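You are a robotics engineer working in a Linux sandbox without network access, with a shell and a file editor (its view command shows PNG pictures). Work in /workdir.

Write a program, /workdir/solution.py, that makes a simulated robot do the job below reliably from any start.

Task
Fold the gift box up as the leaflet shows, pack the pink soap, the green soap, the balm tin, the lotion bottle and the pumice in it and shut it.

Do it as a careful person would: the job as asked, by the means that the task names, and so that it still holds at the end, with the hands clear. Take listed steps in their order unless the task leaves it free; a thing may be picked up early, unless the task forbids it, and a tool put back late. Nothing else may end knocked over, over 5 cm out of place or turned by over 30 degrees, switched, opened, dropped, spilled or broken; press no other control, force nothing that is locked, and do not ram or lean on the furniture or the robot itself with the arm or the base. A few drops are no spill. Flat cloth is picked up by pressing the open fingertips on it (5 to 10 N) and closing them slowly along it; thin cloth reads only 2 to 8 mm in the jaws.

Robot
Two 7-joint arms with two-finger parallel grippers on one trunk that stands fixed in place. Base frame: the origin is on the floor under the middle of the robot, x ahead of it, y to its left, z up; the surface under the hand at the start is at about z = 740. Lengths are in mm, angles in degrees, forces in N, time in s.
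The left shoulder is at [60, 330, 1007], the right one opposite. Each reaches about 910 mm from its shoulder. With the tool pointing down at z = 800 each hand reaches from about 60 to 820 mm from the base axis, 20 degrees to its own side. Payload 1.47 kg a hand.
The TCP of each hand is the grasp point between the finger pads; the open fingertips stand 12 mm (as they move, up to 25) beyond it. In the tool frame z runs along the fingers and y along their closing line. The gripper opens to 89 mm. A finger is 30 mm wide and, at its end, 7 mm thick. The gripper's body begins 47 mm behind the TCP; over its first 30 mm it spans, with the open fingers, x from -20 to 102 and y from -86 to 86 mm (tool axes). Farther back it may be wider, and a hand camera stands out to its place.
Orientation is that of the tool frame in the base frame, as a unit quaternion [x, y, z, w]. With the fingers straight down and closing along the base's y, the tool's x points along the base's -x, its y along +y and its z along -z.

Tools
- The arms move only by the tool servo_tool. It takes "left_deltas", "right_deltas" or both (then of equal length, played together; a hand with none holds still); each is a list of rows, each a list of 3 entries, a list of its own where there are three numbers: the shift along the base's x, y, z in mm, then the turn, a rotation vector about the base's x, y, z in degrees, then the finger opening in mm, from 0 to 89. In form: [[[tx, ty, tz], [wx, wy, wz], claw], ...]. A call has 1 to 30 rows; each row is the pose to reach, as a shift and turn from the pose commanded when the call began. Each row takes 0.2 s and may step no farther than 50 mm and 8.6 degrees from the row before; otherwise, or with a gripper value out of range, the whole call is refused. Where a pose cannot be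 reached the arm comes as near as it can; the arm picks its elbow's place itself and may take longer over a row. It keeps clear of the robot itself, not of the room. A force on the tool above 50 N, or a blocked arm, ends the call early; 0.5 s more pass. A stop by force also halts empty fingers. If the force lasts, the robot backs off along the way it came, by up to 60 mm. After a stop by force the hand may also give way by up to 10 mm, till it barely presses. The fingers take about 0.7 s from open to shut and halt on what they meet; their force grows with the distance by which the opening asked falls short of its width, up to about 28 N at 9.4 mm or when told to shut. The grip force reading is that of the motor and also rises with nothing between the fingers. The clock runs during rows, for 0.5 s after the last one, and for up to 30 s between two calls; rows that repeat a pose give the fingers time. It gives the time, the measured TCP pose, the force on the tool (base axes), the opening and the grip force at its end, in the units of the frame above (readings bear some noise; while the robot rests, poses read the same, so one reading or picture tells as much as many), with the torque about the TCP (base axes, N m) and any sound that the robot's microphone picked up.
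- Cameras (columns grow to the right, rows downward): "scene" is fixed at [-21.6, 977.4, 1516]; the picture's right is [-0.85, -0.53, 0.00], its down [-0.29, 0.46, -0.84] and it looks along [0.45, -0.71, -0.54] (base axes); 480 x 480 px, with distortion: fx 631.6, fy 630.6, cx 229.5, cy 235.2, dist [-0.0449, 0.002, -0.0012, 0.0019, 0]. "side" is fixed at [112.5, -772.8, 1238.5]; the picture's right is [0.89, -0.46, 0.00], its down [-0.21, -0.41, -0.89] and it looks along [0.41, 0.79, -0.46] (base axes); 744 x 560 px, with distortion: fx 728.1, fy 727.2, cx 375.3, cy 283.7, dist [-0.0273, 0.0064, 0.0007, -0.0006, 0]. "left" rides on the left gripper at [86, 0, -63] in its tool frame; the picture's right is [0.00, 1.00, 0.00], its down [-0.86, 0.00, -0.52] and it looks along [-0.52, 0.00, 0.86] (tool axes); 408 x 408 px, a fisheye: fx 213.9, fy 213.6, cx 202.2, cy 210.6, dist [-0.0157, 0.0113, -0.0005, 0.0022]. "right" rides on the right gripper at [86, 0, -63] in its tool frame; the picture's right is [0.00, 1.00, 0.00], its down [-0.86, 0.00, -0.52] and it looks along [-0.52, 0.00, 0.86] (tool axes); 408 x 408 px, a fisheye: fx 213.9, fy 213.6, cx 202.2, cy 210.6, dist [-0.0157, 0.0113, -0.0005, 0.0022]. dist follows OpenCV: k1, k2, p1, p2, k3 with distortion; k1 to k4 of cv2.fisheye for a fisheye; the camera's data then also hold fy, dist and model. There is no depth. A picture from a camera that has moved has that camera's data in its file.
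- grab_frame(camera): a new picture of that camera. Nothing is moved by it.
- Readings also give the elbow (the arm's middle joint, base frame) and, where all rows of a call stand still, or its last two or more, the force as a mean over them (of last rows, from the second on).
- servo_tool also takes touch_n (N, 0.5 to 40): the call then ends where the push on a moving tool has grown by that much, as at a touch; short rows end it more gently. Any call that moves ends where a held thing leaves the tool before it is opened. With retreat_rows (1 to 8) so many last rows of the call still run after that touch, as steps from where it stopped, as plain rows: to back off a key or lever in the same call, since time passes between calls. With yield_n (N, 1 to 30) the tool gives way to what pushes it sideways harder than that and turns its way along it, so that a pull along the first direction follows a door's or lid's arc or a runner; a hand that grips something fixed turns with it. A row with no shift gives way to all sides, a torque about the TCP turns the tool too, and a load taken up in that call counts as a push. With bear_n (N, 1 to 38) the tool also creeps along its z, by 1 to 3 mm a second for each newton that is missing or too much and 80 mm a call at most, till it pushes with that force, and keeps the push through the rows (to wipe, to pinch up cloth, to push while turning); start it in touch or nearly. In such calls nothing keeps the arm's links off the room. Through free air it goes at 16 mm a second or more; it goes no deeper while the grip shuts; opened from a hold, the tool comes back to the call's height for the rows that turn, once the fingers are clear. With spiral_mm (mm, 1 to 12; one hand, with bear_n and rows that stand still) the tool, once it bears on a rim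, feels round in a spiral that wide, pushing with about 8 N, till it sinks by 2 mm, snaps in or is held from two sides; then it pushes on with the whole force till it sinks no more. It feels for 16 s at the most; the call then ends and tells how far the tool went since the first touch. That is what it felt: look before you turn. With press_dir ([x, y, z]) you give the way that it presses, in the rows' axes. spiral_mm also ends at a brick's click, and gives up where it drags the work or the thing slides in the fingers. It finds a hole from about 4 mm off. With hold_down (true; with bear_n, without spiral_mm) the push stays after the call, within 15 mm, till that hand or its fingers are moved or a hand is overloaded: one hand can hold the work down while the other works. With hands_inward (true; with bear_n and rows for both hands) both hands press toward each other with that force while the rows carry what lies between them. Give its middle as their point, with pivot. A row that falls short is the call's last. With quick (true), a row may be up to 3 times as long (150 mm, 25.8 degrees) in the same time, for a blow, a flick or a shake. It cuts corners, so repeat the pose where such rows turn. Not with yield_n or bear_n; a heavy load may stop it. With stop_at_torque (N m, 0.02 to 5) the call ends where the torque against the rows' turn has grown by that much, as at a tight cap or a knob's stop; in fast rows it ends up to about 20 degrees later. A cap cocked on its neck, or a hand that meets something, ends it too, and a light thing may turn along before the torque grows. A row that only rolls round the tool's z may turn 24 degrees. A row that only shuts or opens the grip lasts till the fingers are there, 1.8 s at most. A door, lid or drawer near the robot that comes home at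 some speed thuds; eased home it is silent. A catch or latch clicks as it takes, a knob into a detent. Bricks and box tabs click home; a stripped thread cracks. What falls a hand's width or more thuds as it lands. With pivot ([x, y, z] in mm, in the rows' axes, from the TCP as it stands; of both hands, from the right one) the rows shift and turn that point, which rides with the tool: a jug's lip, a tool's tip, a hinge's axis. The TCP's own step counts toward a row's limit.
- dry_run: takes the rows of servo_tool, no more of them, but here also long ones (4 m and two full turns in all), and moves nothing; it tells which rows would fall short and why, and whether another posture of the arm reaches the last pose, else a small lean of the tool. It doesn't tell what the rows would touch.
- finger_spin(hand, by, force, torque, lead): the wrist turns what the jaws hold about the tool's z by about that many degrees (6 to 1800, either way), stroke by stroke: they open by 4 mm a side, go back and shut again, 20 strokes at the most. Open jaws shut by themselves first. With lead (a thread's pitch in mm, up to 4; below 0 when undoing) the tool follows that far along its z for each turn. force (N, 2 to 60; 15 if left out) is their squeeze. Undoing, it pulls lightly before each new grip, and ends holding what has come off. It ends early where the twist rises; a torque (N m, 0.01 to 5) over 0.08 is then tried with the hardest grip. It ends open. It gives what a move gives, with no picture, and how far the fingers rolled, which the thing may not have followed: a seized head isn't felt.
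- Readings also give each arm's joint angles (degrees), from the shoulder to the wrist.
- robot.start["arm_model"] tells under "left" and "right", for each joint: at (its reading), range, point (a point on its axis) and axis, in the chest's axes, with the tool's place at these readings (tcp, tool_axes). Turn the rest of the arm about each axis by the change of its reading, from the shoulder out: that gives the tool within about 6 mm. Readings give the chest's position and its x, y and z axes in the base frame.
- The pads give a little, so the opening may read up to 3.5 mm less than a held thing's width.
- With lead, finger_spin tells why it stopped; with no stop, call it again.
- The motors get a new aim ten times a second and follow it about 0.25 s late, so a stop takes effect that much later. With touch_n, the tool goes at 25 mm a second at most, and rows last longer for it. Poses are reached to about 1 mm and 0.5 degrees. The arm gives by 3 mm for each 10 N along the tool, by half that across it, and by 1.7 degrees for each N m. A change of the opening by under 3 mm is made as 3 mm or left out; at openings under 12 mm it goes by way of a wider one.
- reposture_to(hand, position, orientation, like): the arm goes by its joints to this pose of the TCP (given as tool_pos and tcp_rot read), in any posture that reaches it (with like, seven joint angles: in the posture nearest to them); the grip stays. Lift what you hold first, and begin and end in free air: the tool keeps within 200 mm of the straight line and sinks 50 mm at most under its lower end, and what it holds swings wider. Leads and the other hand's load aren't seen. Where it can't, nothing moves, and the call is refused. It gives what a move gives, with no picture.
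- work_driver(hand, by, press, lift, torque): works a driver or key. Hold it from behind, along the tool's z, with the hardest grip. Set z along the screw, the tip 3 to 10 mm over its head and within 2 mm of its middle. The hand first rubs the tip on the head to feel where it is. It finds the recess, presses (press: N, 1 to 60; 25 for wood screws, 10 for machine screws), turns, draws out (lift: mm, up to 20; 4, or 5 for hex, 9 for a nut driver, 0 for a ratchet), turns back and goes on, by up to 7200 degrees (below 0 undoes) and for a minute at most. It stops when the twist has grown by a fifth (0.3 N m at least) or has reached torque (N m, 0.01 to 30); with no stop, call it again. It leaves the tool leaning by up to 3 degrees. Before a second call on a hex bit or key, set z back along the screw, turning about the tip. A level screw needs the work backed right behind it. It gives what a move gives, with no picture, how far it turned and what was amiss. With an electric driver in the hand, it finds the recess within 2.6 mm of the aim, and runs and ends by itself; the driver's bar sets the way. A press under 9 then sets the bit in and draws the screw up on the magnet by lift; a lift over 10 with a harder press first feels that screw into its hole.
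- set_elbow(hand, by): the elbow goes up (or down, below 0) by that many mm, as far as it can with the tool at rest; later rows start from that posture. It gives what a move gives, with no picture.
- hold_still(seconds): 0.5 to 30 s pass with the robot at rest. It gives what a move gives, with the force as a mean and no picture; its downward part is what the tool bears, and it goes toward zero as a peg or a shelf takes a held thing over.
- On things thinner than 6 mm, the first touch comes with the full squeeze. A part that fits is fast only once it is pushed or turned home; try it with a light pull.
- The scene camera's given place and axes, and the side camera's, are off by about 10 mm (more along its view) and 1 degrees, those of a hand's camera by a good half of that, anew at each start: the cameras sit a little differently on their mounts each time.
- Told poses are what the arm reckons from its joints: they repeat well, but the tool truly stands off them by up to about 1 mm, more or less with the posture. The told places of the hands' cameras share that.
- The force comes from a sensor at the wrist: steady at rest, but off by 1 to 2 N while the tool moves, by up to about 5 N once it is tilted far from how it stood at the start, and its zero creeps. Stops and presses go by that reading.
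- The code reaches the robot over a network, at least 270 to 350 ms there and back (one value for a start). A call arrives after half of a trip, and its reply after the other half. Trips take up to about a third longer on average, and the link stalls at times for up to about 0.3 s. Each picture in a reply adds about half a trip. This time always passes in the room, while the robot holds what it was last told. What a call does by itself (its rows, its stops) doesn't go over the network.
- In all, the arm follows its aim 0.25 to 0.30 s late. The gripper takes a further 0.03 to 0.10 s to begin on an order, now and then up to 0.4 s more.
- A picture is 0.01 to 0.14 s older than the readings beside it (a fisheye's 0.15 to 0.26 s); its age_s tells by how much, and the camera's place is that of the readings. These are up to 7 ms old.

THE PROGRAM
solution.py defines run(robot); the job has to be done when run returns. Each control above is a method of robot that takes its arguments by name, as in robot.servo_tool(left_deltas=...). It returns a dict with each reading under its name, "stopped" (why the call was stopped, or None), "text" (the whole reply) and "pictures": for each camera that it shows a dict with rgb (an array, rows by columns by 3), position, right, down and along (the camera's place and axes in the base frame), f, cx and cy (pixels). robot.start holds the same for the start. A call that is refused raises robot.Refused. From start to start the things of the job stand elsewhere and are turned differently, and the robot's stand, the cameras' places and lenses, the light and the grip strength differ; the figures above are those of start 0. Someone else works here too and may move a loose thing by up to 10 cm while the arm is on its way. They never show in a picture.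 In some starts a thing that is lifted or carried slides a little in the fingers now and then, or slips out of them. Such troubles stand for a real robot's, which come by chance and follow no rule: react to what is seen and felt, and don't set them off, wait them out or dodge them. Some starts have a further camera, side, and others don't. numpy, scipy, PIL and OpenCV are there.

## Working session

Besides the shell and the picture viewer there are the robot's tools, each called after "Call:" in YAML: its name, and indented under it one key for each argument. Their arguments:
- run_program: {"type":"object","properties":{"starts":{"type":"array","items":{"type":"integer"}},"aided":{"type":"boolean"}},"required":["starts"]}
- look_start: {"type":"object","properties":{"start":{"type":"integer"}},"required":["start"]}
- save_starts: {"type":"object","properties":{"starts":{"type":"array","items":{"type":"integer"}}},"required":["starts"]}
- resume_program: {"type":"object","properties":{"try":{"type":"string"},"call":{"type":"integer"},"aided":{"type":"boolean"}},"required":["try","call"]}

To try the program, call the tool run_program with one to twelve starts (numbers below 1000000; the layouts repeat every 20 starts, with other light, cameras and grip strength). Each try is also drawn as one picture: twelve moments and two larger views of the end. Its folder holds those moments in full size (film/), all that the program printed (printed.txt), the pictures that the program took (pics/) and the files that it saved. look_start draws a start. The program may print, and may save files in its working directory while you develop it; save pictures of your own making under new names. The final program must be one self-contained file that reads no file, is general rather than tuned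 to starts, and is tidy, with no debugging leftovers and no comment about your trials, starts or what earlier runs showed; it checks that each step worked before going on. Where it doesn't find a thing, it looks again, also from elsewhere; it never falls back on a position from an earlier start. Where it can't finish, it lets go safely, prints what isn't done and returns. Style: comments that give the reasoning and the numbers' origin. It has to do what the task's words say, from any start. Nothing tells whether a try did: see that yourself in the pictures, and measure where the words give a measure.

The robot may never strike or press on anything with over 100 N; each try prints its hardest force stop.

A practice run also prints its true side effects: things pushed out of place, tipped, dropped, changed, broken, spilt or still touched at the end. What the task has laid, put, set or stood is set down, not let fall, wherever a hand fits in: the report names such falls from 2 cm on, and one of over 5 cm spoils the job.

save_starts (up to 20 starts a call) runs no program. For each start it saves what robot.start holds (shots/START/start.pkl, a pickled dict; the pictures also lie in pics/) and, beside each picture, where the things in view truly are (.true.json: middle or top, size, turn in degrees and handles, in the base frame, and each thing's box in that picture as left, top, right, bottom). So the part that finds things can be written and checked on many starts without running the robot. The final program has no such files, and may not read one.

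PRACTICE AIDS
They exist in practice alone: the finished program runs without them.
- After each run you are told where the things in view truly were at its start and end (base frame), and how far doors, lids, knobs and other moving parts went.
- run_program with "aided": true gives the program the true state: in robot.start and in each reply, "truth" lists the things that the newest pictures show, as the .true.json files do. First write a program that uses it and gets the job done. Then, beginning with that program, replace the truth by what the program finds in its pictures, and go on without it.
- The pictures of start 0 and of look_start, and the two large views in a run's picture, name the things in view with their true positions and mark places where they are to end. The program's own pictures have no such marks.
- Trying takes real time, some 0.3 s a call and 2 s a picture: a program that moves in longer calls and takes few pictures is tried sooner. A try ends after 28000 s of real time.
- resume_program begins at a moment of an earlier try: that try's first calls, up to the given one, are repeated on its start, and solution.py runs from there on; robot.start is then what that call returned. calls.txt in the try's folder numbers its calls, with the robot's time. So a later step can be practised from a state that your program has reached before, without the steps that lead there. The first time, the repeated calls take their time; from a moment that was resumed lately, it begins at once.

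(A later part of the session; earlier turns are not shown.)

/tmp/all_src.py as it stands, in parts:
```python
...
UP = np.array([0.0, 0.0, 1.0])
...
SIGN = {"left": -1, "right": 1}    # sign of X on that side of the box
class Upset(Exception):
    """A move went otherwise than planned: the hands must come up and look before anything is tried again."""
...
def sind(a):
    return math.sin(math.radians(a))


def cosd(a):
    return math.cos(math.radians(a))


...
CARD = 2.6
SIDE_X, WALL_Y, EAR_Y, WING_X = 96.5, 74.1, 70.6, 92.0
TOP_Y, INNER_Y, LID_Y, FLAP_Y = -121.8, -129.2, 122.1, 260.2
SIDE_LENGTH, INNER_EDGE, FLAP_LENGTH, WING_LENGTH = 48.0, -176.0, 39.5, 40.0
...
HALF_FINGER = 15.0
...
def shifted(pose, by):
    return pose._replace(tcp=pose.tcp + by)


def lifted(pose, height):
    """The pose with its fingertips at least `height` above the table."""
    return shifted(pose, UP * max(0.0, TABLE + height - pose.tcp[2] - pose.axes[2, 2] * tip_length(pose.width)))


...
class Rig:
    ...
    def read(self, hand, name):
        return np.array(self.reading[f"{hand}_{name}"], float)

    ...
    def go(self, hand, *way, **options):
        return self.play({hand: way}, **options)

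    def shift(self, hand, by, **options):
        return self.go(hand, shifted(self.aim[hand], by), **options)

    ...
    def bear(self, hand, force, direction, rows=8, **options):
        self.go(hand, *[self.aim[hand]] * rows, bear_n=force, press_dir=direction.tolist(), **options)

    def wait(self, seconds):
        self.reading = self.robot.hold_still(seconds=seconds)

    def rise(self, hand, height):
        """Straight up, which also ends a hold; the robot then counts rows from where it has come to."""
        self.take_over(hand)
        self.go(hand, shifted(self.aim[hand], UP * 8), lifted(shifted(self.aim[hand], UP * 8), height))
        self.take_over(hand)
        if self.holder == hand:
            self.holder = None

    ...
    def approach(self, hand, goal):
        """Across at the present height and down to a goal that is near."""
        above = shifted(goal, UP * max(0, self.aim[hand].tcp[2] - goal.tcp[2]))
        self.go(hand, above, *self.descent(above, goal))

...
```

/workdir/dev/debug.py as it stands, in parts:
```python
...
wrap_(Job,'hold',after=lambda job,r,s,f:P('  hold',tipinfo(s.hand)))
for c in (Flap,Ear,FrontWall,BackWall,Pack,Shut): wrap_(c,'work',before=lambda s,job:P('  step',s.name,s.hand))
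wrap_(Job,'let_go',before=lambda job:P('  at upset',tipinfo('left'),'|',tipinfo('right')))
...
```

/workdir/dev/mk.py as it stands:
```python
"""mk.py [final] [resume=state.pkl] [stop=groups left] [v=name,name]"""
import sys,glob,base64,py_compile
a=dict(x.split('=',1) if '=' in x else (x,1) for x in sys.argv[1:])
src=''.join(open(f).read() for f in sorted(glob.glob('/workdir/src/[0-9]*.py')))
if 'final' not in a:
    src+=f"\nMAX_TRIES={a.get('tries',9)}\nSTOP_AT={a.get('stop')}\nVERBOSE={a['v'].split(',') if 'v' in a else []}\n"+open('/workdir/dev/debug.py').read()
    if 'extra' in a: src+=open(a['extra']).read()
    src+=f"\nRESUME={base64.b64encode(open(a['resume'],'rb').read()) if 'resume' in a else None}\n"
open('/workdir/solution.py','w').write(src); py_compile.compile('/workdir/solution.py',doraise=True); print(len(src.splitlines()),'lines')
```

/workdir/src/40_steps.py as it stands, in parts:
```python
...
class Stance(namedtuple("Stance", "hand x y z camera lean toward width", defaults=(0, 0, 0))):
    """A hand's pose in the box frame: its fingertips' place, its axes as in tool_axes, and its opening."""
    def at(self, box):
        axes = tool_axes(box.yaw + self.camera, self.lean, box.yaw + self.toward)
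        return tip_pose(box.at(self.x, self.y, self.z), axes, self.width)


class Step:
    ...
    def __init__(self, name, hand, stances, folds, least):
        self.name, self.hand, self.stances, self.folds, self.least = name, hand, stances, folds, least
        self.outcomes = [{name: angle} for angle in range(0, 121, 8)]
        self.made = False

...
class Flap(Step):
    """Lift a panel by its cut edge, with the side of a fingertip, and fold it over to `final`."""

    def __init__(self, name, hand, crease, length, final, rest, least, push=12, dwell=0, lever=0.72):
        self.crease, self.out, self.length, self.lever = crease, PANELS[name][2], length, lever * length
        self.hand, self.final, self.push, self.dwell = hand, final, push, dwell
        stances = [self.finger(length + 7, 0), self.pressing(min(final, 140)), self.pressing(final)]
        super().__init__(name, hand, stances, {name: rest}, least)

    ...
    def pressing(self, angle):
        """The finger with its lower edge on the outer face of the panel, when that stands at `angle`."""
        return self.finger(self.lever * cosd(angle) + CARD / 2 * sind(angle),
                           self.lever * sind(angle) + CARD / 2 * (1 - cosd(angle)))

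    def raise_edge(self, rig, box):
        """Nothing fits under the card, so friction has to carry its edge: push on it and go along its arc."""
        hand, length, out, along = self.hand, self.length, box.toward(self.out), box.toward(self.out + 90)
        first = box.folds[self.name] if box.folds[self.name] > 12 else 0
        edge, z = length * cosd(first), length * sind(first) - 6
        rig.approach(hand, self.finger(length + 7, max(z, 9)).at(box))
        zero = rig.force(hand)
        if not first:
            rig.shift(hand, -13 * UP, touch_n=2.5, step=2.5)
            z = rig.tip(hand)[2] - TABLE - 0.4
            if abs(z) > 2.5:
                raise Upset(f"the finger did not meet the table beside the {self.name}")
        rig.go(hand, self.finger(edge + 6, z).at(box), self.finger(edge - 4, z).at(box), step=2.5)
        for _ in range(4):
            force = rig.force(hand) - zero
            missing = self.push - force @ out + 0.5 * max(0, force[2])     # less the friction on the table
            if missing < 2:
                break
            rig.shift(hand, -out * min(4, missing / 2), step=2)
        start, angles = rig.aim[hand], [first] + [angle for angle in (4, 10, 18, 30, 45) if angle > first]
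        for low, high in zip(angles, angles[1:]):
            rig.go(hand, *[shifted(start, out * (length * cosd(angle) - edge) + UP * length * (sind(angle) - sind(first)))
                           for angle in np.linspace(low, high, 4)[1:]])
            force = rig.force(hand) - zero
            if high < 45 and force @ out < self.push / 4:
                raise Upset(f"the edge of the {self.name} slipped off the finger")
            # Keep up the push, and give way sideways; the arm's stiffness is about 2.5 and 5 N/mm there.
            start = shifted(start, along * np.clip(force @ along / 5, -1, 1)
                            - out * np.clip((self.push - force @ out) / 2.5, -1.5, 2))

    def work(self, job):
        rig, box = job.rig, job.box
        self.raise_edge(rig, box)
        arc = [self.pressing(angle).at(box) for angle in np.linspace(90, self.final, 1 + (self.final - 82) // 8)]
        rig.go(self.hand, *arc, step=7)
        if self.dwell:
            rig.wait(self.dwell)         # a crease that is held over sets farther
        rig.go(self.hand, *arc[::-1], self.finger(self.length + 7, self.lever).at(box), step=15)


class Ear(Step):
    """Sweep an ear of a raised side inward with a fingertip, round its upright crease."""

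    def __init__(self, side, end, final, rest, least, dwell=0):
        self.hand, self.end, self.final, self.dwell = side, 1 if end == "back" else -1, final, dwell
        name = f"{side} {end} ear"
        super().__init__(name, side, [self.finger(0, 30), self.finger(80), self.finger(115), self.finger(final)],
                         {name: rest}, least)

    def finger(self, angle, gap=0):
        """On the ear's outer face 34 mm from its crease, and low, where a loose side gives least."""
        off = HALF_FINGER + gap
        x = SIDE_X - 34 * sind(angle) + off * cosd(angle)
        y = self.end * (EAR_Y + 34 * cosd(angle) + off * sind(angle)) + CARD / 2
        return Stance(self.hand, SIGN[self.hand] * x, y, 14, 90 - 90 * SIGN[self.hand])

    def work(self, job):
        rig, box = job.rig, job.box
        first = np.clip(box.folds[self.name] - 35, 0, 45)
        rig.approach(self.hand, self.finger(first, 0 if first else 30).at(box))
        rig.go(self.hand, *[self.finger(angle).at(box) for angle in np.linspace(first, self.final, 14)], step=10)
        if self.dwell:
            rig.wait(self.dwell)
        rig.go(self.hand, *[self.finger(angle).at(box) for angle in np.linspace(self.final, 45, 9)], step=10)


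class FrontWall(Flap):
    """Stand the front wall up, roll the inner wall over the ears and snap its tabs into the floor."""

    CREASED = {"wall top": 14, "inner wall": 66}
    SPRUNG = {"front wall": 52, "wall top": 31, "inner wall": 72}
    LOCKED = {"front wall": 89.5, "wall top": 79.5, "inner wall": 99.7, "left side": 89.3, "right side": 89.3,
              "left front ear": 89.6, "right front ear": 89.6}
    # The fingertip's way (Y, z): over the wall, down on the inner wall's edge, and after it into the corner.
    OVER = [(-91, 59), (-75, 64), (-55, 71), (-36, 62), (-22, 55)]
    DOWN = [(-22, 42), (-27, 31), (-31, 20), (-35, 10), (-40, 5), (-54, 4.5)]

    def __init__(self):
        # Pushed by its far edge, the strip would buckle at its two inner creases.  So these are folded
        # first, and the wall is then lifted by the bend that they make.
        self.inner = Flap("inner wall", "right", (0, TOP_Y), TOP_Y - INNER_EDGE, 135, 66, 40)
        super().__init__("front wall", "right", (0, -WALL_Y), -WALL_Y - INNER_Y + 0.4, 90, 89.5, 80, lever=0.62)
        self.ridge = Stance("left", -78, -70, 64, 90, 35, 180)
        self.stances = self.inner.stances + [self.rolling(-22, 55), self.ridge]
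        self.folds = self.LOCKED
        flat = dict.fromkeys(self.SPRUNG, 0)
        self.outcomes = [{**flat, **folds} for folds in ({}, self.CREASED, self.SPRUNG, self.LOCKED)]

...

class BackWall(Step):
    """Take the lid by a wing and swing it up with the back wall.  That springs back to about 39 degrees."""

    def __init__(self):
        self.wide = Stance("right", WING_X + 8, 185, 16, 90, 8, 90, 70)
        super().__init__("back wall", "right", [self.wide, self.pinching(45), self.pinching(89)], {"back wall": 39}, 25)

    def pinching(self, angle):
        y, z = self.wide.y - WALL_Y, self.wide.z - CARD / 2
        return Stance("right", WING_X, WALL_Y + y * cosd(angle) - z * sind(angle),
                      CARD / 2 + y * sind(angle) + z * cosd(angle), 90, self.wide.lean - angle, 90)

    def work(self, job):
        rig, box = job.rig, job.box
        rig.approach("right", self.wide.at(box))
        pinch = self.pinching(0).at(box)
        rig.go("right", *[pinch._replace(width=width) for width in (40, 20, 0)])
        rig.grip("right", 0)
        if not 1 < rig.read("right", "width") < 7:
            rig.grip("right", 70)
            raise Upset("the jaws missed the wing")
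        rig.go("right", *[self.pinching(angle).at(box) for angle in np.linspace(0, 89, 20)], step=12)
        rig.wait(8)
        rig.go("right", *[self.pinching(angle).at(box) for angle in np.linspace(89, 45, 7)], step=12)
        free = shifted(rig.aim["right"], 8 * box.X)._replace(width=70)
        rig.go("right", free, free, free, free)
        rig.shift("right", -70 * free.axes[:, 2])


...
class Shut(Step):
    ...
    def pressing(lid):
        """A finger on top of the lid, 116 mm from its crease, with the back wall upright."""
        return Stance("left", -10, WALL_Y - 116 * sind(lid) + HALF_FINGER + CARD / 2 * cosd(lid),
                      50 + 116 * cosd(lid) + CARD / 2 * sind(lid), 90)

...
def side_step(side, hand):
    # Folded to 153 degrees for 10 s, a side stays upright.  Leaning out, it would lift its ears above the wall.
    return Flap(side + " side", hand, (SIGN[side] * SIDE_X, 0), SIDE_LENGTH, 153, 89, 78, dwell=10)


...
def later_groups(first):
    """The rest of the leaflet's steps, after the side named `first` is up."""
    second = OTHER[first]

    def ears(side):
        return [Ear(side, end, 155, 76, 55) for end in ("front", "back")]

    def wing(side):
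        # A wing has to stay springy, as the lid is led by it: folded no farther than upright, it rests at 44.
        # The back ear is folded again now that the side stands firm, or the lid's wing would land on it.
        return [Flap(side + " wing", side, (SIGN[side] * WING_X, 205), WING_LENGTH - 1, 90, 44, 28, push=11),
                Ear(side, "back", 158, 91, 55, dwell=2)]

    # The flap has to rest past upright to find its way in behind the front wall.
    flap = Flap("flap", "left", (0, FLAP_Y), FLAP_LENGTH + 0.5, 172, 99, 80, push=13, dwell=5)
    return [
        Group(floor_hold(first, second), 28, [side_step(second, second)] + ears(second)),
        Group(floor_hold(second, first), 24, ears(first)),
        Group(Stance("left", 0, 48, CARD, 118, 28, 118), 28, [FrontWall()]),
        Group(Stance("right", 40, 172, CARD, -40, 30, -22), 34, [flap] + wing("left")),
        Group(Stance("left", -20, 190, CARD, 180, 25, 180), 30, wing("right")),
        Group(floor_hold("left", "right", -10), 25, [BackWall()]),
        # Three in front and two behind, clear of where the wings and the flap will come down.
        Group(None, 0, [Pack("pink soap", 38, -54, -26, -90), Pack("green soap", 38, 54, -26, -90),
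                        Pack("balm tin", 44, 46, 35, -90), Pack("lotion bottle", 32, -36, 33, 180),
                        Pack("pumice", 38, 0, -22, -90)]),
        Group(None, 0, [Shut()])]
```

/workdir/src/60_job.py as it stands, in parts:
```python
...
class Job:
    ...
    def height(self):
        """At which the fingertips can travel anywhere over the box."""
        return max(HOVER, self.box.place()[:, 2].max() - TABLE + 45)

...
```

```bash
cd /workdir; python3 - <<'E'
p='src/40_steps.py'; s=open(p).read()
s=s.replace("""    # Folded to 153 degrees for 10 s, a side stays upright.  Leaning out, it would lift its ears above the wall.
    return Flap(side + " side", hand, (SIGN[side] * SIDE_X, 0), SIDE_LENGTH, 153, 89, 78, dwell=10)""","""    # Folded to 140 degrees for 10 s, a side stays at 82.  Leaning out more, it would lift its ears above
    # the front wall; upright, it would let them scrape on the floor.
    return Flap(side + " side", hand, (SIGN[side] * SIDE_X, 0), SIDE_LENGTH, 140, 82, 70, dwell=10)""")
s=s.replace("""    def __init__(self, name, hand, crease, length, final, rest, least, push=12, dwell=0, lever=0.72):""","""    def __init__(self, name, hand, crease, length, final, rest, least, push=(12, 12), dwell=0, lever=0.72):""")
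old=s[s.index("        for _ in range(4):\n            force = rig.force(hand) - zero"):s.index("    def work(self, job):\n        rig, box = job.rig, job.box\n        self.raise_edge")]
new='''        for _ in range(4):
            force = rig.force(hand) - zero
            missing = self.push[0] - force @ out + 0.5 * max(0, force[2])     # less the friction on the table
            if missing < 2:
                break
            rig.shift(hand, -out * min(4, missing / 2), step=2)
        # Up to about 50 degrees the edge cannot slide on the finger, and a level push would only jam it.
        start, angles = rig.aim[hand], [first] + [angle for angle in (4, 10, 18, 30, 45, 62) if angle > first]
        for low, high in zip(angles, angles[1:]):
            rig.go(hand, *[shifted(start, out * (length * cosd(angle) - edge) + UP * length * (sind(angle) - sind(first)))
                           for angle in np.linspace(low, high, 4)[1:]])
            force = rig.force(hand) - zero
            if high < 45 and force @ out < self.push[0] / 4:
                raise Upset(f"the edge of the {self.name} slipped off the finger")
            # Keep up the push, and give way sideways; the arm's stiffness is about 2.5 and 5 N/mm there.
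            push = self.push[high >= 10] * cosd(high) if high < 45 else 0
            start = shifted(start, along * np.clip(force @ along / 5, -1, 1)
                            - out * np.clip((push - force @ out) / 2.5, -1.5, 3.5))

'''
s=s.replace(old,new)
s=s.replace("""self.inner = Flap("inner wall", "right", (0, TOP_Y), TOP_Y - INNER_EDGE, 135, 66, 40)""","""self.inner = Flap("inner wall", "right", (0, INNER_Y), INNER_Y - INNER_EDGE, 135, 66, 40, push=(12, 25))""")
s=s.replace("push=11)","push=(11, 11))").replace("push=13,","push=(13, 13),")
s=s.replace("return Stance(self.hand, SIGN[self.hand] * x, y, 14, 90 - 90 * SIGN[self.hand])","return Stance(self.hand, SIGN[self.hand] * x, y, np.interp(angle, [30, 110], [8, 12]), 90 - 90 * SIGN[self.hand])")
open(p,'w').write(s)
E
python3 dev/mk.py v=all stop=5 tries=2
```

```text
1524 lines
```

Call:
run_program:
  starts: [0,2]
  aided: true

```text
start 0: the program ran to its end; ended at 535 s after 255 calls; force stops 1, the hardest at 51 N; side effects: none; picture: runs/047_start0/film.png
truly, at the start (base frame, mm): gift box middle [453.0, 130.0, 741.0], turned -54.0 degrees; pink soap middle [478.0, -309.0, 759.0], turned -30.0 degrees; gift box inside top [454.0, 131.0, 743.0], turned -54.0 degrees; green soap middle [622.0, -300.0, 759.0], turned -30.0 degrees; balm tin middle [579.0, -373.0, 758.0], turned -30.0 degrees; lotion bottle middle [522.0, -242.0, 759.0], turned -30.0 degrees; pumice middle [566.0, -176.0, 759.0], turned -30.0 degrees; gift box right side middle [525.0, 33.0, 741.0], turned to 0.0 degrees (shut 90.0, open 0.0); gift box front wall middle [374.0, 72.0, 741.0], turned to -0.0 degrees (shut 90.0, open 0.0); gift box right front ear middle [444.0, -26.0, 741.0], turned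 to -0.0 degrees (shut 90.0, open 0.0); gift box wall top middle [352.0, 55.0, 741.0], turned to -0.0 degrees (shut 90.0, open 0.0); gift box inner wall middle [330.0, 39.0, 741.0], turned to -0.0 degrees (shut 90.0, open 0.0); gift box back wall middle [532.0, 188.0, 741.0], turned to -0.0 degrees (shut 90.0, open 0.0); gift box right back ear middle [603.0, 91.0, 741.0], turned to 0.0 degrees (shut 90.0, open 0.0); gift box left side middle [381.0, 227.0, 741.0], turned to 0.0 degrees (shut 90.0, open 0.0); gift box left front ear middle [301.0, 168.0, 741.0], turned to -0.0 degrees (shut 90.0, open 0.0)
truly, at the end (base frame, mm): gift box middle [508.0, 243.0, 742.0], turned -65.0 degrees; pink soap middle [478.0, -309.0, 759.0], turned -30.0 degrees; gift box inside top [510.0, 244.0, 743.0], turned -65.0 degrees; green soap middle [622.0, -300.0, 759.0], turned -30.0 degrees; balm tin middle [579.0, -373.0, 758.0], turned -30.0 degrees; lotion bottle middle [522.0, -242.0, 759.0], turned -30.0 degrees; pumice middle [566.0, -176.0, 759.0], turned -30.0 degrees; gift box right side middle [549.0, 155.0, 766.0], turned to 88.9 degrees (shut 90.0, open 0.0); gift box left back ear middle [547.0, 339.0, 766.0], turned to 78.5 degrees (shut 90.0, open 0.0); gift box right front ear middle [473.0, 152.0, 766.0], turned to 89.6 degrees (shut 90.0, open 0.0); gift box right back ear middle [606.0, 211.0, 766.0], turned to 81.2 degrees (shut 90.0, open 0.0); gift box wall top middle [444.0, 213.0, 790.0], turned to 80.2 degrees (shut 90.0, open 0.0); gift box left side middle [467.0, 331.0, 766.0], turned to 88.9 degrees (shut 90.0, open 0.0); gift box inner wall middle [447.0, 215.0, 767.0], turned to 98.8 degrees (shut 90.0, open 0.0); gift box front wall middle [441.0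, 212.0, 766.0], turned to 89.5 degrees (shut 90.0, open 0.0); gift box left lid wing middle [638.0, 425.0, 742.0], turned to 0.0 degrees (shut 90.0, open 0.0)
truly, parts that move: gift box right side turns from 90 (shut) to 0 (open) degrees: 0 at the start, 0 to 134.5 on the way, 88.9 at the end; gift box front wall turns from 90 (shut) to 0 (open) degrees: -0 at the start, -0.1 to 93.1 on the way, 89.5 at the end; gift box right front ear turns from 90 (shut) to 0 (open) degrees: -0 at the start, -0.6 to 156.5 on the way, 89.6 at the end; gift box wall top turns from 90 (shut) to 0 (open) degrees: -0 at the start, -0 to 81.4 on the way, 80.2 at the end; gift box inner wall turns from 90 (shut) to 0 (open) degrees: -0 at the start, -0 to 121.9 on the way, 98.8 at the end; gift box back wall turns from 90 (shut) to 0 (open) degrees: -0 at the start, -0.1 to 0.4 on the way, 0 at the end; gift box right back ear turns from 90 (shut) to 0 (open) degrees: 0 at the start, -0.6 to 157.8 on the way, 81.2 at the end; gift box left side turns from 90 (shut) to 0 (open) degrees: 0 at the start, 0 to 136.4 on the way, 88.9 at the end
[197] trying again: stopped in row 4 (right hand): the force on the tool passed its limit 
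[255] not done: dev stop

start 2: the program ran to its end; ended at 525 s after 237 calls; force stops 0; side effects: none; picture: runs/047_start2/film.png
truly, at the start (base frame, mm): gift box middle [433.0, 160.0, 741.0], turned -115.0 degrees; pink soap middle [545.0, -208.0, 759.0], turned 173.0 degrees; gift box inside top [435.0, 159.0, 743.0], turned -115.0 degrees; green soap middle [416.0, -273.0, 759.0], turned 173.0 degrees; balm tin middle [426.0, -188.0, 758.0], turned 173.0 degrees; lotion bottle middle [530.0, -287.0, 759.0], turned 173.0 degrees; pumice middle [515.0, -365.0, 759.0], turned 173.0 degrees; gift box fittings board middle [464.0, -289.0, 744.0], turned 173.0 degrees; gift box back wall middle [522.0, 118.0, 741.0], turned to -0.0 degrees (shut 90.0, open 0.0); gift box right back ear middle [471.0, 9.0, 741.0], turned to 0.0 degrees (shut 90.0, open 0.0); gift box lid middle [606.0, 79.0, 741.0], turned to 0.0 degrees (shut 90.0, open 0.0); gift box right lid wing middle [562.0, -22.0, 741.0], turned to 0.0 degrees (shut 90.0, open 0.0); gift box right side middle [382.0, 51.0, 741.0], turned to 0.0 degrees (shut 90.0, open 0.0); gift box left back ear middle [573.0, 228.0, 741.0], turned to 0.0 degrees (shut 90.0, open 0.0); gift box left lid wing middle [656.0, 177.0, 741.0], turned to 0.0 degrees (shut 90.0, open 0.0); gift box left side middle [484.0, 269.0, 741.0], turned to 0.0 degrees (shut 90.0, open 0.0)
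truly, at the end (base frame, mm): gift box middle [464.0, 160.0, 742.0], turned -76.0 degrees; pink soap middle [545.0, -208.0, 759.0], turned 173.0 degrees; gift box inside top [465.0, 160.0, 743.0], turned -76.0 degrees; green soap middle [416.0, -273.0, 759.0], turned 173.0 degrees; balm tin middle [426.0, -188.0, 758.0], turned 173.0 degrees; lotion bottle middle [530.0, -287.0, 759.0], turned 173.0 degrees; pumice middle [515.0, -365.0, 759.0], turned 173.0 degrees; gift box right side middle [487.0, 66.0, 766.0], turned to 88.9 degrees (shut 90.0, open 0.0); gift box left back ear middle [520.0, 247.0, 766.0], turned to 80.3 degrees (shut 90.0, open 0.0); gift box right back ear middle [553.0, 110.0, 766.0], turned to 82.4 degrees (shut 90.0, open 0.0); gift box left side middle [440.0, 254.0, 766.0], turned to 88.9 degrees (shut 90.0, open 0.0); gift box right front ear middle [411.0, 77.0, 766.0], turned to 89.6 degrees (shut 90.0, open 0.0); gift box wall top middle [395.0, 143.0, 790.0], turned to 81.2 degrees (shut 90.0, open 0.0); gift box left lid wing middle [625.0, 314.0, 742.0], turned to 0.0 degrees (shut 90.0, open 0.0); gift box inner wall middle [399.0, 144.0, 767.0], turned to 97.9 degrees (shut 90.0, open 0.0); gift box back wall middle [559.0, 184.0, 742.0], turned to -0.0 degrees (shut 90.0, open 0.0)
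truly, parts that move: gift box back wall turns from 90 (shut) to 0 (open) degrees: -0 at the start, -0 to 0.3 on the way, -0 at the end; gift box right back ear turns from 90 (shut) to 0 (open) degrees: 0 at the start, -3.7 to 153.9 on the way, 82.4 at the end; gift box lid turns from 90 (shut) to 0 (open) degrees: 0 at the start, -0.2 to 0 on the way, -0 at the end; gift box right lid wing turns from 90 (shut) to 0 (open) degrees: 0 at the start, 0 to 0.1 on the way, 0.1 at the end; gift box right side turns from 90 (shut) to 0 (open) degrees: 0 at the start, 0 to 136.3 on the way, 88.9 at the end; gift box left back ear turns from 90 (shut) to 0 (open) degrees: 0 at the start, -6 to 154.1 on the way, 80.3 at the end; gift box left lid wing turns from 90 (shut) to 0 (open) degrees: 0 at the start, 0 to 0 on the way, 0 at the end; gift box left side turns from 90 (shut) to 0 (open) degrees: 0 at the start, 0 to 137.4 on the way, 88.9 at the end
[237] not done: dev stop
```

```bash
cd /workdir; for s in 0 2; do L=runs/047_start$s/log.txt; ls runs/047_start$s | grep state | tr '\n' ' '; echo;  sed -n '/step inner wall/,$p' $L | cut -c1-200 | sed 's/w 0.0//; s/[lr]be=[0-9]*//g; s/  */ /g' | awk 'NR>5' | head -$((s==0?95:50)); done
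```

```text
state_030.pkl state_059.pkl state_102.pkl state_115.pkl state_139.pkl state_154.pkl state_207.pkl state_255.pkl 
[167 362s] r tip [ -0.5 -190.1 0.7] F [ 4.8 -13.2 6.1] rs=76 rfe=81 ls=81 lfe=82 
[168 364s] r tip [ -0.9 -189.6 0.8] F [ 1.7 -11.4 0.3] rs=76 rfe=81 ls=81 lfe=82 
[169 365s] r tip [ -0.8 -189.2 5. ] F [ 1.8 -11.5 -0.2] rs=76 fw=2 rfe=81 ls=81 lfe=82 
[170 367s] r tip [ -1.9 -186.8 11.9] F [ 2.1 -14.5 0.6] rs=76 fw=3 rfe=81 wt=4 iw=3 ls=81 lfe=82 
[171 368s] r tip [ -2.8 -180.3 22.2] F [ 2.3 -18.2 4.1] rs=76 rfe=81 wt=13 iw=13 ls=81 lfe=82 
[172 370s] r tip [ -1.8 -164.4 34.7] F [ 1. -7.2 4.1] rs=76 rfe=81 wt=14 iw=43 ls=81 lfe=82 
[173 371s] r tip [ -0.8 -153.1 41.9] F [ 0.8 -4.3 2.4] rs=76 fw=3 rfe=81 wt=14 iw=55 ls=81 lfe=82 
[174 374s] r tip [ -0.5 -123. 26.3] F [ 1.3 -4.2 1.7] rs=76 fw=2 rfe=81 wt=13 iw=114 ls=81 lfe=82 
[175 376s] r tip [ -0.3 -197.7 33.8] F [ 0.6 0.5 -0.2] rs=76 rfe=81 wt=3 iw=58 ls=81 lfe=82 
[176 378s] r tip [ -0.4 -179.8 8.7] F [1.3 0.1 0.1] rs=76 rfe=81 wt=3 iw=58 ls=81 lfe=82 
[177 379s] r tip [ -1. -152. 9.1] F [ 0.5 -1.3 1. ] rs=76 rfe=81 wt=4 iw=71 ls=81 lfe=82 
[178 381s] r tip [ 0.8 -151.7 0.5] F [ 0.8 0.1 -0.2] ['touch_n'] rs=76 rfe=81 wt=4 iw=70 ls=81 lfe=82 
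[179 383s] r tip [ -0.6 -141.2 0.8] F [ 1.5 -2.5 2.8] rs=76 fw=2 rfe=81 wt=6 iw=83 ls=81 lfe=82 
[180 384s] r tip [ -0.8 -140.2 0.6] F [ 5.3 -9.4 5.3] rs=76 fw=2 rfe=81 wt=6 iw=84 ls=81 lfe=82 
[181 386s] r tip [ -0.9 -140.1 0.7] F [ 6.5 -14.5 7. ] rs=76 fw=1 rfe=81 wt=6 iw=85 ls=81 lfe=82 
[182 387s] r tip [ -1.2 -139.9 1.2] F [ 3.6 -11.3 0.4] rs=76 fw=2 rfe=81 wt=6 iw=84 ls=81 lfe=82 
[183 388s] r tip [ -1.3 -139.2 7.1] F [ 2.7 -13. 0.8] rs=76 fw=8 rfe=81 wt=6 iw=78 ls=81 lfe=82 
[184 390s] r tip [ -1.5 -137.4 14.5] F [ 1.3 -12.2 0.2] rs=76 fw=16 rfe=81 wt=6 iw=70 ls=81 lfe=82 
[185 391s] r tip [ -1.2 -131. 27.7] F [ 2.9 -12.3 4.2] rs=76 fw=31 rfe=81 wt=6 iw=67 ls=81 lfe=82 
[186 393s] r tip [ -1. -119.5 40.8] F [ 0.6 -6.9 3.3] rs=76 fw=50 rfe=81 wt=4 iw=58 ls=81 lfe=82 
[187 394s] r tip [ -0.1 -105.9 49.2] F [ 0.2 -2.8 0.1] rs=76 fw=67 rfe=82 wt=4 iw=58 ls=80 lfe=84 
[188 396s] r tip [ -0.9 -91.4 35. ] F [ 1. -2.4 -0.1] rs=76 fw=83 rfe=88 wt=4 iw=58 ls=80 lfe=88 
[189 398s] r tip [ 24.5 -90.8 59.7] F [ 1.1 -1.6 1.5] rs=76 fw=80 rfe=86 wt=4 iw=58 ls=79 lfe=87 
[190 400s] r tip [ 24.5 -75.5 64.3] F [ 1.6 -2.2 0.8] rs=76 fw=86 rfe=88 wt=4 iw=62 ls=79 lfe=89 
[191 401s] r tip [ 24.4 -54.9 71.1] F [ 0.5 -0.4 0.9] rs=76 fw=80 rfe=87 wt=5 iw=75 ls=79 lfe=87 
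[192 403s] r tip [ 24.7 -35.6 63.3] F [ 2.1 -0.6 2.3] rs=76 fw=84 rfe=94 wt=6 iw=83 ls=79 lfe=87 
[193 405s] r tip [ 24.4 -22.4 57. ] F [ 2.1 -1.6 3.7] rs=78 fw=92 rfe=104 wt=7 iw=83 ls=79 lfe=87 
[194 407s] r tip [ 24.5 -21. 54.8] F [ 5.1 -4.8 17.9] rs=79 fw=93 rfe=106 wt=9 iw=82 ls=79 lfe=87 
[195 408s] r tip [ 24.3 -21.3 53.8] F [ 4. 0.6 28.8] rs=80 fw=93 rfe=106 wt=10 iw=84 ls=80 lfe=87 
[196 410s] r tip [ 24.3 -21.9 52.1] F [ 6.1 1.3 40.9] rs=81 fw=92 rfe=106 wt=10 iw=87 ls=82 lfe=87 
 ~[197] stopped in row 4 (right hand): the force on the tool passed its limit at 51 N (the readings are from after the stop); the commanded pose is now the me []
trying again: stopped in row 4 (right hand): the force on the tool passed its limit at 51 N (the readings are from after the stop); the commanded pose is now the measured one
[197 412s] at upset l tip [ 0.2 53.7 10.2] F [-0.6 -3.1 3.9] | r tip [ 24.1 -22. 49.7] F [0.9 0.3 2.3] w 0.0
[200 418s] parked left
[207 435s] see2 476/584 box [508.5 242.7] -64.9 err [ 0.6 -1.9] 0.1 fw=47/52 wt=30/3 iw=72/58 ls=82/81 lfe=82/82 /79 rs=79/80 rfe=80/81 /81
[207 435s] spare 12
[207 435s] carry_out
[211 446s] hold l tip [ 1. 48.5 9.9] F [ 1. -2.2 26.9] 
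[215 456s] see1 82/118 box [511.4 246.3] -64.5 err [-1.9 1.3] 0.5 fw=49/52 wt=30/3 iw=72/58 ls=82/81 lfe=82/82 /79 rs=79/80 rfe=80/81 /81
[215 456s] step front wall right
[216 460s] r tip [ -0.1 -180.6 10.1] F [ 0.8 0.3 -0.4] rs=80 fw=52 rfe=81 wt=3 iw=58 ls=81 lfe=82 
[217 461s] r tip [ 0.1 -152.4 37.2] F [ 1.3 0.2 -0.4] rs=80 fw=52 rfe=81 wt=3 iw=58 ls=81 lfe=82 
[218 464s] r tip [ 0.3 -122.8 36.6] F [ 0.7 -0.6 0.1] rs=80 fw=56 rfe=81 wt=3 iw=58 ls=81 lfe=82 
[219 466s] r tip [ -0. -118.6 36.7] F [ 0.4 -1. -0.1] rs=80 fw=61 rfe=82 wt=3 iw=58 ls=81 lfe=83 
[220 467s] r tip [ 0.9 -113.8 36.4] F [ 1.1 -1.3 0. ] rs=80 fw=67 rfe=84 wt=3 iw=58 ls=80 lfe=84 
[221 469s] r tip [ 0.2 -109.2 36.8] F [ 0.9 -1.4 0.1] rs=80 fw=72 rfe=85 wt=3 iw=58 ls=80 lfe=85 
[222 470s] r tip [ 0.1 -105.9 36.3] F [ 0.3 -1.6 0.1] rs=80 fw=75 rfe=86 wt=3 iw=58 ls=80 lfe=86 
[223 471s] r tip [ 0.2 -95.4 43.3] F [ 0.9 -1.1 -1.1] rs=80 fw=87 rfe=89 wt=3 iw=58 ls=80 lfe=89 
[224 472s] r tip [ -0.6 -92.3 37.8] F [ 0.9 -3.9 2. ] rs=80 fw=91 rfe=91 wt=3 iw=58 ls=80 lfe=91 
[225 475s] r tip [ 25.2 -90.3 61. ] F [ 0.7 -1.1 1.6] rs=80 fw=86 rfe=89 wt=3 iw=58 ls=80 lfe=89 
[226 476s] r tip [ 26.1 -75.2 65.2] F [ 1.6 -0.6 0.8] rs=80 fw=89 rfe=89 wt=4 iw=64 ls=80 lfe=89 
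[227 478s] r tip [ 25.4 -55.6 71.4] F [ 1.1 -1. 0.4] rs=78 fw=84 rfe=88 wt=5 iw=72 ls=80 lfe=89 
[228 480s] r tip [ 25.4 -36.5 62.8] F [ 0.6 -0.3 1.1] rs=78 fw=83 rfe=88 wt=6 iw=84 ls=80 lfe=89 
[229 482s] r tip [ 25.3 -22.9 56.5] F [ 1. -1.1 2.1] rs=78 fw=91 rfe=91 wt=7 iw=85 ls=80 lfe=89 
[230 484s] r tip [ 25. -22.5 50.4] F [ 2.2 -3. 9.9] rs=79 fw=91 rfe=91 wt=8 iw=93 ls=80 lfe=89 
[231 485s] r tip [ 24.8 -23.9 43.2] F [ 0.4 2.5 13.5] rs=81 fw=90 rfe=90 wt=10 iw=101 ls=81 lfe=89 
[232 487s] r tip [ 25.1 -26.1 36.8] F [ 0.3 3.4 19.2] rs=82 fw=90 rfe=91 wt=15 iw=107 ls=81 lfe=91 
[233 489s] r tip [ 24.6 -29. 29. ] F [ 1.3 5.3 20.4] rs=84 fw=90 rfe=91 wt=24 iw=110 ls=81 lfe=91 
[234 490s] r tip [ 25.1 -33. 19.4] F [-0.5 7.7 14.1] rs=85 fw=89 rfe=90 wt=35 iw=112 ls=81 lfe=90 
[235 492s] r tip [ 26.6 -49.2 5.7] F [-0.4 7.5 -2.5] rs=87 fw=90 rfe=90 wt=49 iw=122 ls=81 lfe=90 
[236 494s] r tip [ 28.3 -57.1 3.8] F [-3.6 16.7 -6.9] ['bear_n'] rs=88 fw=91 rfe=90 wt=57 iw=122 ls=81 lfe=90 
[237 498s] r tip [ 28.1 -57. 3.3] F [ 5.5 3.7 20.2] ['bear_n'] rs=88 fw=91 rfe=90 wt=58 iw=121 ls=81 lfe=90 
[238 499s] l tip [-0.9 37.7 60.6] F [-0.2 -1. -0.7] rs=88 fw=91 rfe=90 wt=58 iw=120 ls=81 lfe=90 
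[239 502s] l tip [-78. -70.3 64. ] F [-0.6 -0.9 0.2] rs=88 fw=91 rfe=90 wt=58 iw=120 ls=88 lfe=90 
[240 504s] l tip [-77.6 -70.1 57.4] F [-0.7 -1.1 1.2] ['touch_n'] rs=88 fw=91 rfe=90 wt=58 iw=120 ls=88 lfe=90 
[241 506s] l tip [-77.7 -70.2 55.7] F [-1.3 -4.4 11.8] ['bear_n'] rs=88 fw=90 rfe=90 wt=60 iw=119 ls=88 lfe=90 
[242 509s] l tip [-77.8 -69.4 54. ] F [-1.1 -5.6 18. ] ['bear_n'] rs=89 fw=90 rfe=90 wt=75 iw=105 ls=89 lfe=90 
 ~[243] ['heard: click, click']
[243 512s] l tip [-77.9 -68.6 52.8] F [-2.4 -8.9 29.5] ['bear_n'] rs=89 fw=90 rfe=90 wt=81 iw=99 ls=89 lfe=90 
[244 513s] l tip [-78. -70.1 73.6] F [-0.6 -1.2 0. ] rs=89 fw=90 rfe=90 wt=81 iw=98 ls=89 lfe=90 
[245 514s] r tip [ 26.7 -58.9 3.6] F [2.6 4.3 9.5] rs=89 fw=90 rfe=90 wt=81 iw=99 ls=89 lfe=90 
[246 516s] r tip [ 25.3 -38.7 7. ] F [ 1.2 0.1 -0.3] rs=89 fw=90 rfe=90 wt=80 iw=99 ls=89 lfe=90 
[255 534s] see2 554/580 box [507.9 242.3] -64.8 err [ 0.6 -0.4] 0.2 fw=87/90 wt=79/80 iw=100/99 ls=91/89 lfe=90/90 /78 rs=90/89 rfe=90/90 /81
[255 534s] == group ['flap', 'left wing', 'left back ear']
not done: dev stop
[255 534s] end
state_029.pkl state_061.pkl state_088.pkl state_101.pkl state_143.pkl state_167.pkl state_237.pkl 
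[180 412s] r tip [ -0.6 -190.1 1.2] F [ 3.6 -13.3 5.1] rs=76 ls=78 lfe=81 rfe=85
[181 413s] r tip [ -1.1 -189.4 1.4] F [ 4.3 -14.3 5.6] rs=76 ls=78 lfe=81 rfe=85
[182 414s] r tip [ -1.1 -189. 1.4] F [ 1.1 -11.7 -1. ] rs=76 ls=78 lfe=81 rfe=85
[183 416s] r tip [ -0.8 -188.2 6.6] F [ 1. -11.9 -1.2] rs=76 ls=78 fw=2 lfe=81 rfe=85
[184 417s] r tip [ -1.2 -184.9 13.3] F [ 1.5 -15.2 -0.1] rs=76 ls=78 fw=3 wt=4 lfe=81 iw=4 rfe=85
[185 419s] r tip [ -1.7 -179.1 24. ] F [ 1.2 -18.3 3.6] rs=76 ls=78 wt=14 lfe=81 iw=14 rfe=85
[186 420s] r tip [ -0.7 -160.8 34. ] F [ 0.7 -5.1 0.9] rs=76 ls=78 fw=3 wt=14 lfe=81 iw=44 rfe=85
[187 422s] r tip [ -0.1 -150.8 41.9] F [-0.2 -4.2 0.4] rs=76 ls=78 fw=8 wt=14 lfe=81 iw=52 rfe=85
[188 424s] r tip [ -0.5 -124.1 26.2] F [ 0.5 -5.7 0.8] rs=76 ls=78 fw=5 wt=14 lfe=81 iw=112 rfe=85
[189 428s] r tip [ 0.6 -197.4 34.4] F [ 0.5 0.1 -1.1] rs=76 ls=78 fw=1 wt=3 lfe=81 iw=58 rfe=85
[190 429s] r tip [ 0.4 -179.1 8.6] F [ 0.5 -0.1 -1.2] rs=76 ls=78 fw=1 wt=3 lfe=81 iw=58 rfe=85
[191 430s] r tip [ -0.5 -151.9 9.2] F [ 0.8 -1.5 -0.1] rs=76 ls=78 wt=4 lfe=81 iw=71 rfe=85
[192 432s] r tip [ 0.7 -151.1 1.2] F [ 0.4 -0.4 -0.8] ['touch_n'] rs=76 ls=78 wt=4 lfe=81 iw=70 rfe=85
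[193 435s] r tip [ -1. -141.5 1. ] F [ 0.3 -2.9 1.3] rs=76 ls=78 fw=2 wt=5 lfe=81 iw=82 rfe=85
[194 436s] r tip [ -0.9 -139.5 1.1] F [ 1.2 -5.6 2.4] rs=76 ls=78 fw=1 wt=6 lfe=81 iw=85 rfe=85
[195 437s] r tip [ -0.9 -139.4 1.2] F [ 4.2 -11.9 4.9] rs=76 ls=78 fw=1 wt=6 lfe=81 iw=85 rfe=85
[196 439s] r tip [ -0.9 -139.4 1.2] F [ 5.2 -15.4 5.9] rs=76 ls=78 fw=1 wt=6 lfe=81 iw=85 rfe=85
[197 440s] r tip [ -1.2 -139.2 2.1] F [ 2. -13.4 -0.2] rs=76 ls=78 fw=2 wt=6 lfe=81 iw=84 rfe=85
[198 442s] r tip [ -1.3 -138.5 8.4] F [ 1.8 -13.4 -0.5] rs=76 ls=78 fw=9 wt=6 lfe=81 iw=78 rfe=85
[199 443s] r tip [ -1.1 -136.8 15.9] F [ 1.9 -13.3 -0.5] rs=76 ls=78 fw=17 wt=6 lfe=81 iw=70 rfe=85
[200 445s] r tip [ -1.4 -130.8 28. ] F [ 1.1 -11.7 1.9] rs=76 ls=78 fw=30 wt=6 lfe=81 iw=67 rfe=85
[201 446s] r tip [ -1. -116.9 40. ] F [-0.4 -5.3 0.3] rs=76 ls=78 fw=53 wt=4 lfe=81 iw=58 rfe=85
[202 448s] r tip [ 0.1 -103.9 48.7] F [ 0.8 -2.9 -1.9] rs=76 ls=77 fw=69 wt=4 lfe=84 iw=58 rfe=85
[203 449s] r tip [ -0.4 -91.1 35.3] F [ 0.3 -2.8 -0.5] rs=76 ls=77 fw=83 wt=4 lfe=88 iw=58 rfe=87
[204 452s] r tip [ 24.7 -91.5 59.6] F [ 0.3 -1.8 -0.3] rs=76 ls=77 fw=79 wt=4 lfe=87 iw=57 rfe=86
[205 453s] r tip [ 24.5 -75.4 64.4] F [ 0.6 -1.7 0.2] rs=76 ls=77 fw=88 wt=4 lfe=89 iw=59 rfe=89
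[206 455s] r tip [ 24.4 -55. 70.7] F [ 0.3 -1.2 0. ] rs=76 ls=77 fw=82 wt=5 lfe=87 iw=74 rfe=87
[207 457s] r tip [ 24. -36.4 62.9] F [ 0.2 -1. 1.9] rs=77 ls=77 fw=88 wt=6 lfe=87 iw=80 rfe=96
[208 459s] r tip [ 23.3 -23.4 58.1] F [ 1. -3. 5.3] rs=78 ls=78 fw=92 wt=7 lfe=87 iw=82 rfe=102
[209 461s] r tip [ 22.7 -22. 55.8] F [ 5.8 -6.5 21.4] rs=79 ls=79 fw=92 wt=10 lfe=87 iw=82 rfe=102
[210 463s] r tip [ 22.5 -22.1 52.9] F [ 7.5 -2.6 32.4] rs=81 ls=80 fw=92 wt=11 lfe=87 iw=88 rfe=102
[211 464s] r tip [ 22.4 -24.8 31.3] F [ 0.1 5.3 13.8] rs=85 ls=80 fw=89 wt=22 lfe=90 iw=114 rfe=90
[212 466s] r tip [ 23.4 -27.9 18.3] F [-0.2 7.6 9.4] rs=86 ls=80 fw=89 wt=36 lfe=90 iw=116 rfe=90
[213 468s] r tip [ 25.4 -35.6 6.8] F [0. 4.7 1.3] rs=87 ls=80 fw=90 wt=43 lfe=90 iw=122 rfe=90
[214 470s] r tip [ 26. -46.4 4.4] F [-2.1 10.2 -3.5] rs=88 ls=80 fw=91 wt=51 lfe=90 iw=124 rfe=90
[215 472s] r tip [ 27. -54.3 4.3] F [-3. 14.9 -4.8] ['bear_n'] rs=88 ls=80 fw=91 wt=57 lfe=90 iw=122 rfe=90
[216 476s] r tip [ 26.8 -54.5 4. ] F [ 8.3 6.1 20. ] ['bear_n'] rs=88 ls=80 fw=91 wt=58 lfe=90 iw=121 rfe=90
[217 477s] l tip [-5.1 43.4 60.8] F [-0.4 -0.7 -0.8] rs=88 ls=80 fw=91 wt=58 lfe=90 iw=120 rfe=90
[218 480s] l tip [-77.8 -69.9 64.6] F [ 0.6 -1.2 0.1] rs=88 ls=88 fw=91 wt=58 lfe=90 iw=120 rfe=90
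[219 482s] l tip [-77.7 -70.2 57.3] F [ 0.5 -0.7 0.5] ['touch_n'] rs=88 ls=88 fw=91 wt=58 lfe=90 iw=120 rfe=90
[220 485s] l tip [-77.9 -70.3 55.5] F [ 0.1 -4.8 10.3] ['bear_n'] rs=88 ls=88 fw=90 wt=61 lfe=90 iw=118 rfe=90
[221 487s] l tip [-77.9 -69.2 53.6] F [-2. -5.7 18.5] ['bear_n'] rs=89 ls=89 fw=90 wt=78 lfe=90 iw=102 rfe=90
 ~[222] ['heard: click, click']
[222 490s] l tip [-77.7 -68.8 53. ] F [-3.2 -7.5 28.8] ['bear_n'] rs=89 ls=89 fw=90 wt=82 lfe=90 iw=98 rfe=90
[223 491s] l tip [-78.1 -70.8 75.9] F [ 0.4 -0.7 -0.3] rs=89 ls=89 fw=90 wt=82 lfe=90 iw=98 rfe=90
[224 492s] r tip [ 24.1 -59.7 4. ] F [0.9 3. 6.6] rs=89 ls=89 fw=90 wt=81 lfe=90 iw=98 rfe=90
[225 494s] r tip [ 23.1 -39.8 8.4] F [ 0.2 -0.1 -0.9] rs=89 ls=89 fw=90 wt=81 lfe=90 iw=98 rfe=90
[228 500s] parked left
[228 500s] jump left
[233 513s] parked right
```

```bash
cd /workdir; python3 - <<'E'
p='src/40_steps.py'; s=open(p).read()
s=s.replace("""    # Folded to 140 degrees for 10 s, a side stays at 82.""","""    # Folded to 144 degrees for 10 s, a side stays at 83.""").replace("SIDE_LENGTH, 140, 82, 70, dwell=10)","SIDE_LENGTH, 144, 83, 70, dwell=10)")
old=s[s.index("class Ear(Step):"):s.index("class BackWall(Step):")]
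new='''class Ear(Step):
    """Sweep an ear of a raised side inward with a fingertip, round its upright crease."""

    def __init__(self, side, end, final, rest, least, dwell=0):
        self.hand, self.end, self.final, self.dwell = side, 1 if end == "back" else -1, final, dwell
        name = f"{side} {end} ear"
        super().__init__(name, side, [self.finger(0, 30), self.finger(80), self.finger(115), self.finger(final)],
                         {name: rest}, least)

    def finger(self, angle, gap=0):
        """On the ear's outer face 34 mm from its crease: low, where a loose side gives least, and rising
        a little, which keeps the ear's corner off the floor."""
        off = HALF_FINGER + gap
        x = SIDE_X - 34 * sind(angle) + off * cosd(angle)
        y = self.end * (EAR_Y + 34 * cosd(angle) + off * sind(angle)) + CARD / 2
        return Stance(self.hand, SIGN[self.hand] * x, y, np.interp(angle, [30, 110], [8, 12]), 90 - 90 * SIGN[self.hand])

    def work(self, job):
        rig, box = job.rig, job.box
        first = np.clip(box.folds[self.name] - 35, 0, 45)
        rig.approach(self.hand, self.finger(first, 0 if first else 30).at(box))
        # An ear takes about 1 N.
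        if rig.go(self.hand, *[self.finger(angle).at(box) for angle in np.linspace(first, self.final, 14)], touch_n=10):
            rig.go(self.hand, self.finger(45, 10).at(box), step=10)
            raise Upset(f"the {self.name} caught on something")
        if self.dwell:
            rig.wait(self.dwell)
        rig.go(self.hand, *[self.finger(angle).at(box) for angle in np.linspace(self.final, 45, 9)], step=10)


class Upright(Step):
    """Folding its ears leaves a side leaning out by 5 degrees more; a push up to upright undoes that."""

    def __init__(self, side):
        self.beside = Stance(side, SIGN[side] * (SIDE_X + HALF_FINGER + 24), 0, 7, 90 - 90 * SIGN[side])
        super().__init__(side + " side", side, [self.beside], {}, 0)
        self.outcomes = []

    def work(self, job):
        rig, box = job.rig, job.box
        rig.approach(self.hand, self.beside.at(box))
        rig.shift(self.hand, -25 * SIGN[self.hand] * box.X, touch_n=6, step=4)
        rig.go(self.hand, self.beside.at(box), step=10)


class FrontWall(Flap):
    """Stand the front wall up, roll the inner wall over the ears and snap its tabs into the floor."""

    CREASED = {"wall top": 3, "inner wall": 58}
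    SPRUNG = [{"front wall": 52, **CREASED}, {"front wall": 52, "wall top": 31, "inner wall": 72}]
    LOCKED = {"front wall": 89.5, "wall top": 80.5, "inner wall": 98.5, "left side": 89, "right side": 89,
              "left front ear": 89.6, "right front ear": 89.6}
    # The fingertip's way (Y, z): over the wall, round the inner crease at 32 mm from it, then off the
    # inner wall's edge and after it into the corner.
    OVER = [(-91, 59), (-75, 64), (-55, 71), (-36, 62), (-22, 55)]
    DOWN = [(-22, 42), (-27, 31), (-31, 20), (-35, 10), (-40, 5), (-54, 4.5)]

    def __init__(self):
        # Of the strip's two inner creases, the one that yields first takes nearly all of a fold.  That has to
        # be the farther one, or the tabs drag on the floor; a hard push along the card picks it out.  The wall
        # is then lifted by the bend that this leaves, since the whole strip would buckle.
        self.inner = Flap("inner wall", "right", (0, INNER_Y), INNER_Y - INNER_EDGE, 135, 58, 40, push=(12, 25))
        super().__init__("front wall", "right", (0, -WALL_Y), -WALL_Y - INNER_Y + 0.4, 90, 89.5, 80, lever=0.62)
        self.ridge = Stance("left", -78, -70, 64, 90, 35, 180)
        self.stances = self.inner.stances + [self.rolling(-22, 55), self.ridge]
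        self.folds = self.LOCKED
        flat = {"front wall": 0, "wall top": 0, "inner wall": 0}
        self.outcomes = [{**flat, **folds} for folds in ({}, self.CREASED, *self.SPRUNG, self.LOCKED)]

    @staticmethod
    def rolling(y, z):
        return Stance("right", 25, y, z, -90)       # off the middle, which leaves room for the other hand

    def roll(self, job):
        rig, box = job.rig, job.box
        if box.folds["inner wall"] < self.inner.least:
            self.inner.work(job)
        rig.approach("right", self.finger(self.length + 35, 9).at(box))
        self.raise_edge(rig, box)
        rig.go("right", self.pressing(90).at(box), step=7)
        rig.go("right", *[self.rolling(*place).at(box) for place in self.OVER], step=5)
        # It takes up to 20 N.  An ear that has been drawn inward blocks the way, and springs back when let go.
        if rig.go("right", *[self.rolling(*place).at(box) for place in self.DOWN], touch_n=30, step=3):
            raise Upset("the inner wall is blocked")

    def work(self, job):
        rig, box = job.rig, job.box
        rig.heard = ""
        if box.folds["front wall"] < self.least:
            self.roll(job)
        else:                                       # wedged just short of its slots
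            rig.go("right", lifted(self.rolling(-25, 5).at(box), job.height()))
            rig.approach("right", self.rolling(-25, 5).at(box))
            rig.go("right", self.rolling(*self.DOWN[-1]).at(box), touch_n=20, step=3)
        rig.bear("right", 15, -box.Y)
        # This finger now keeps the wall from springing back, and holds the box down in the other's stead.
        rig.bear("right", 20, -UP, rows=12, hold_down=True)
        rig.rise("left", 75)
        rig.holder = "right"
        rig.go("left", *[self.ridge._replace(**place).at(box) for place in (
            {"x": -85, "y": 40, "z": 85}, {"x": -85, "z": 85}, {})], step=25)
        rig.shift("left", -14 * UP, touch_n=3, step=3)
        for force in (12, 20, 30, 37):
            if rig.heard.count("click") < 2:
                rig.bear("left", force, -UP)
        rig.rise("left", 85)
        rig.rise("right", 0)
        rig.shift("right", 25 * box.Y + 10 * UP)
        if "click" not in rig.heard:
            raise Upset("the tabs did not click")


'''
s=s.replace(old,new)
s=s.replace("""return [Ear(side, end, 155, 76, 55) for end in ("front", "back")]""","""return [Ear(side, end, 155, 80, 55) for end in ("front", "back")] + [Upright(side)]""")
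open(p,'w').write(s)
p='dev/debug.py'; s=open(p).read()
s=s.replace("(Flap,Ear,FrontWall","(Flap,Ear,Upright,FrontWall"); open(p,'w').write(s)
E
python3 dev/mk.py v=all tries=3
```

```text
1556 lines
```

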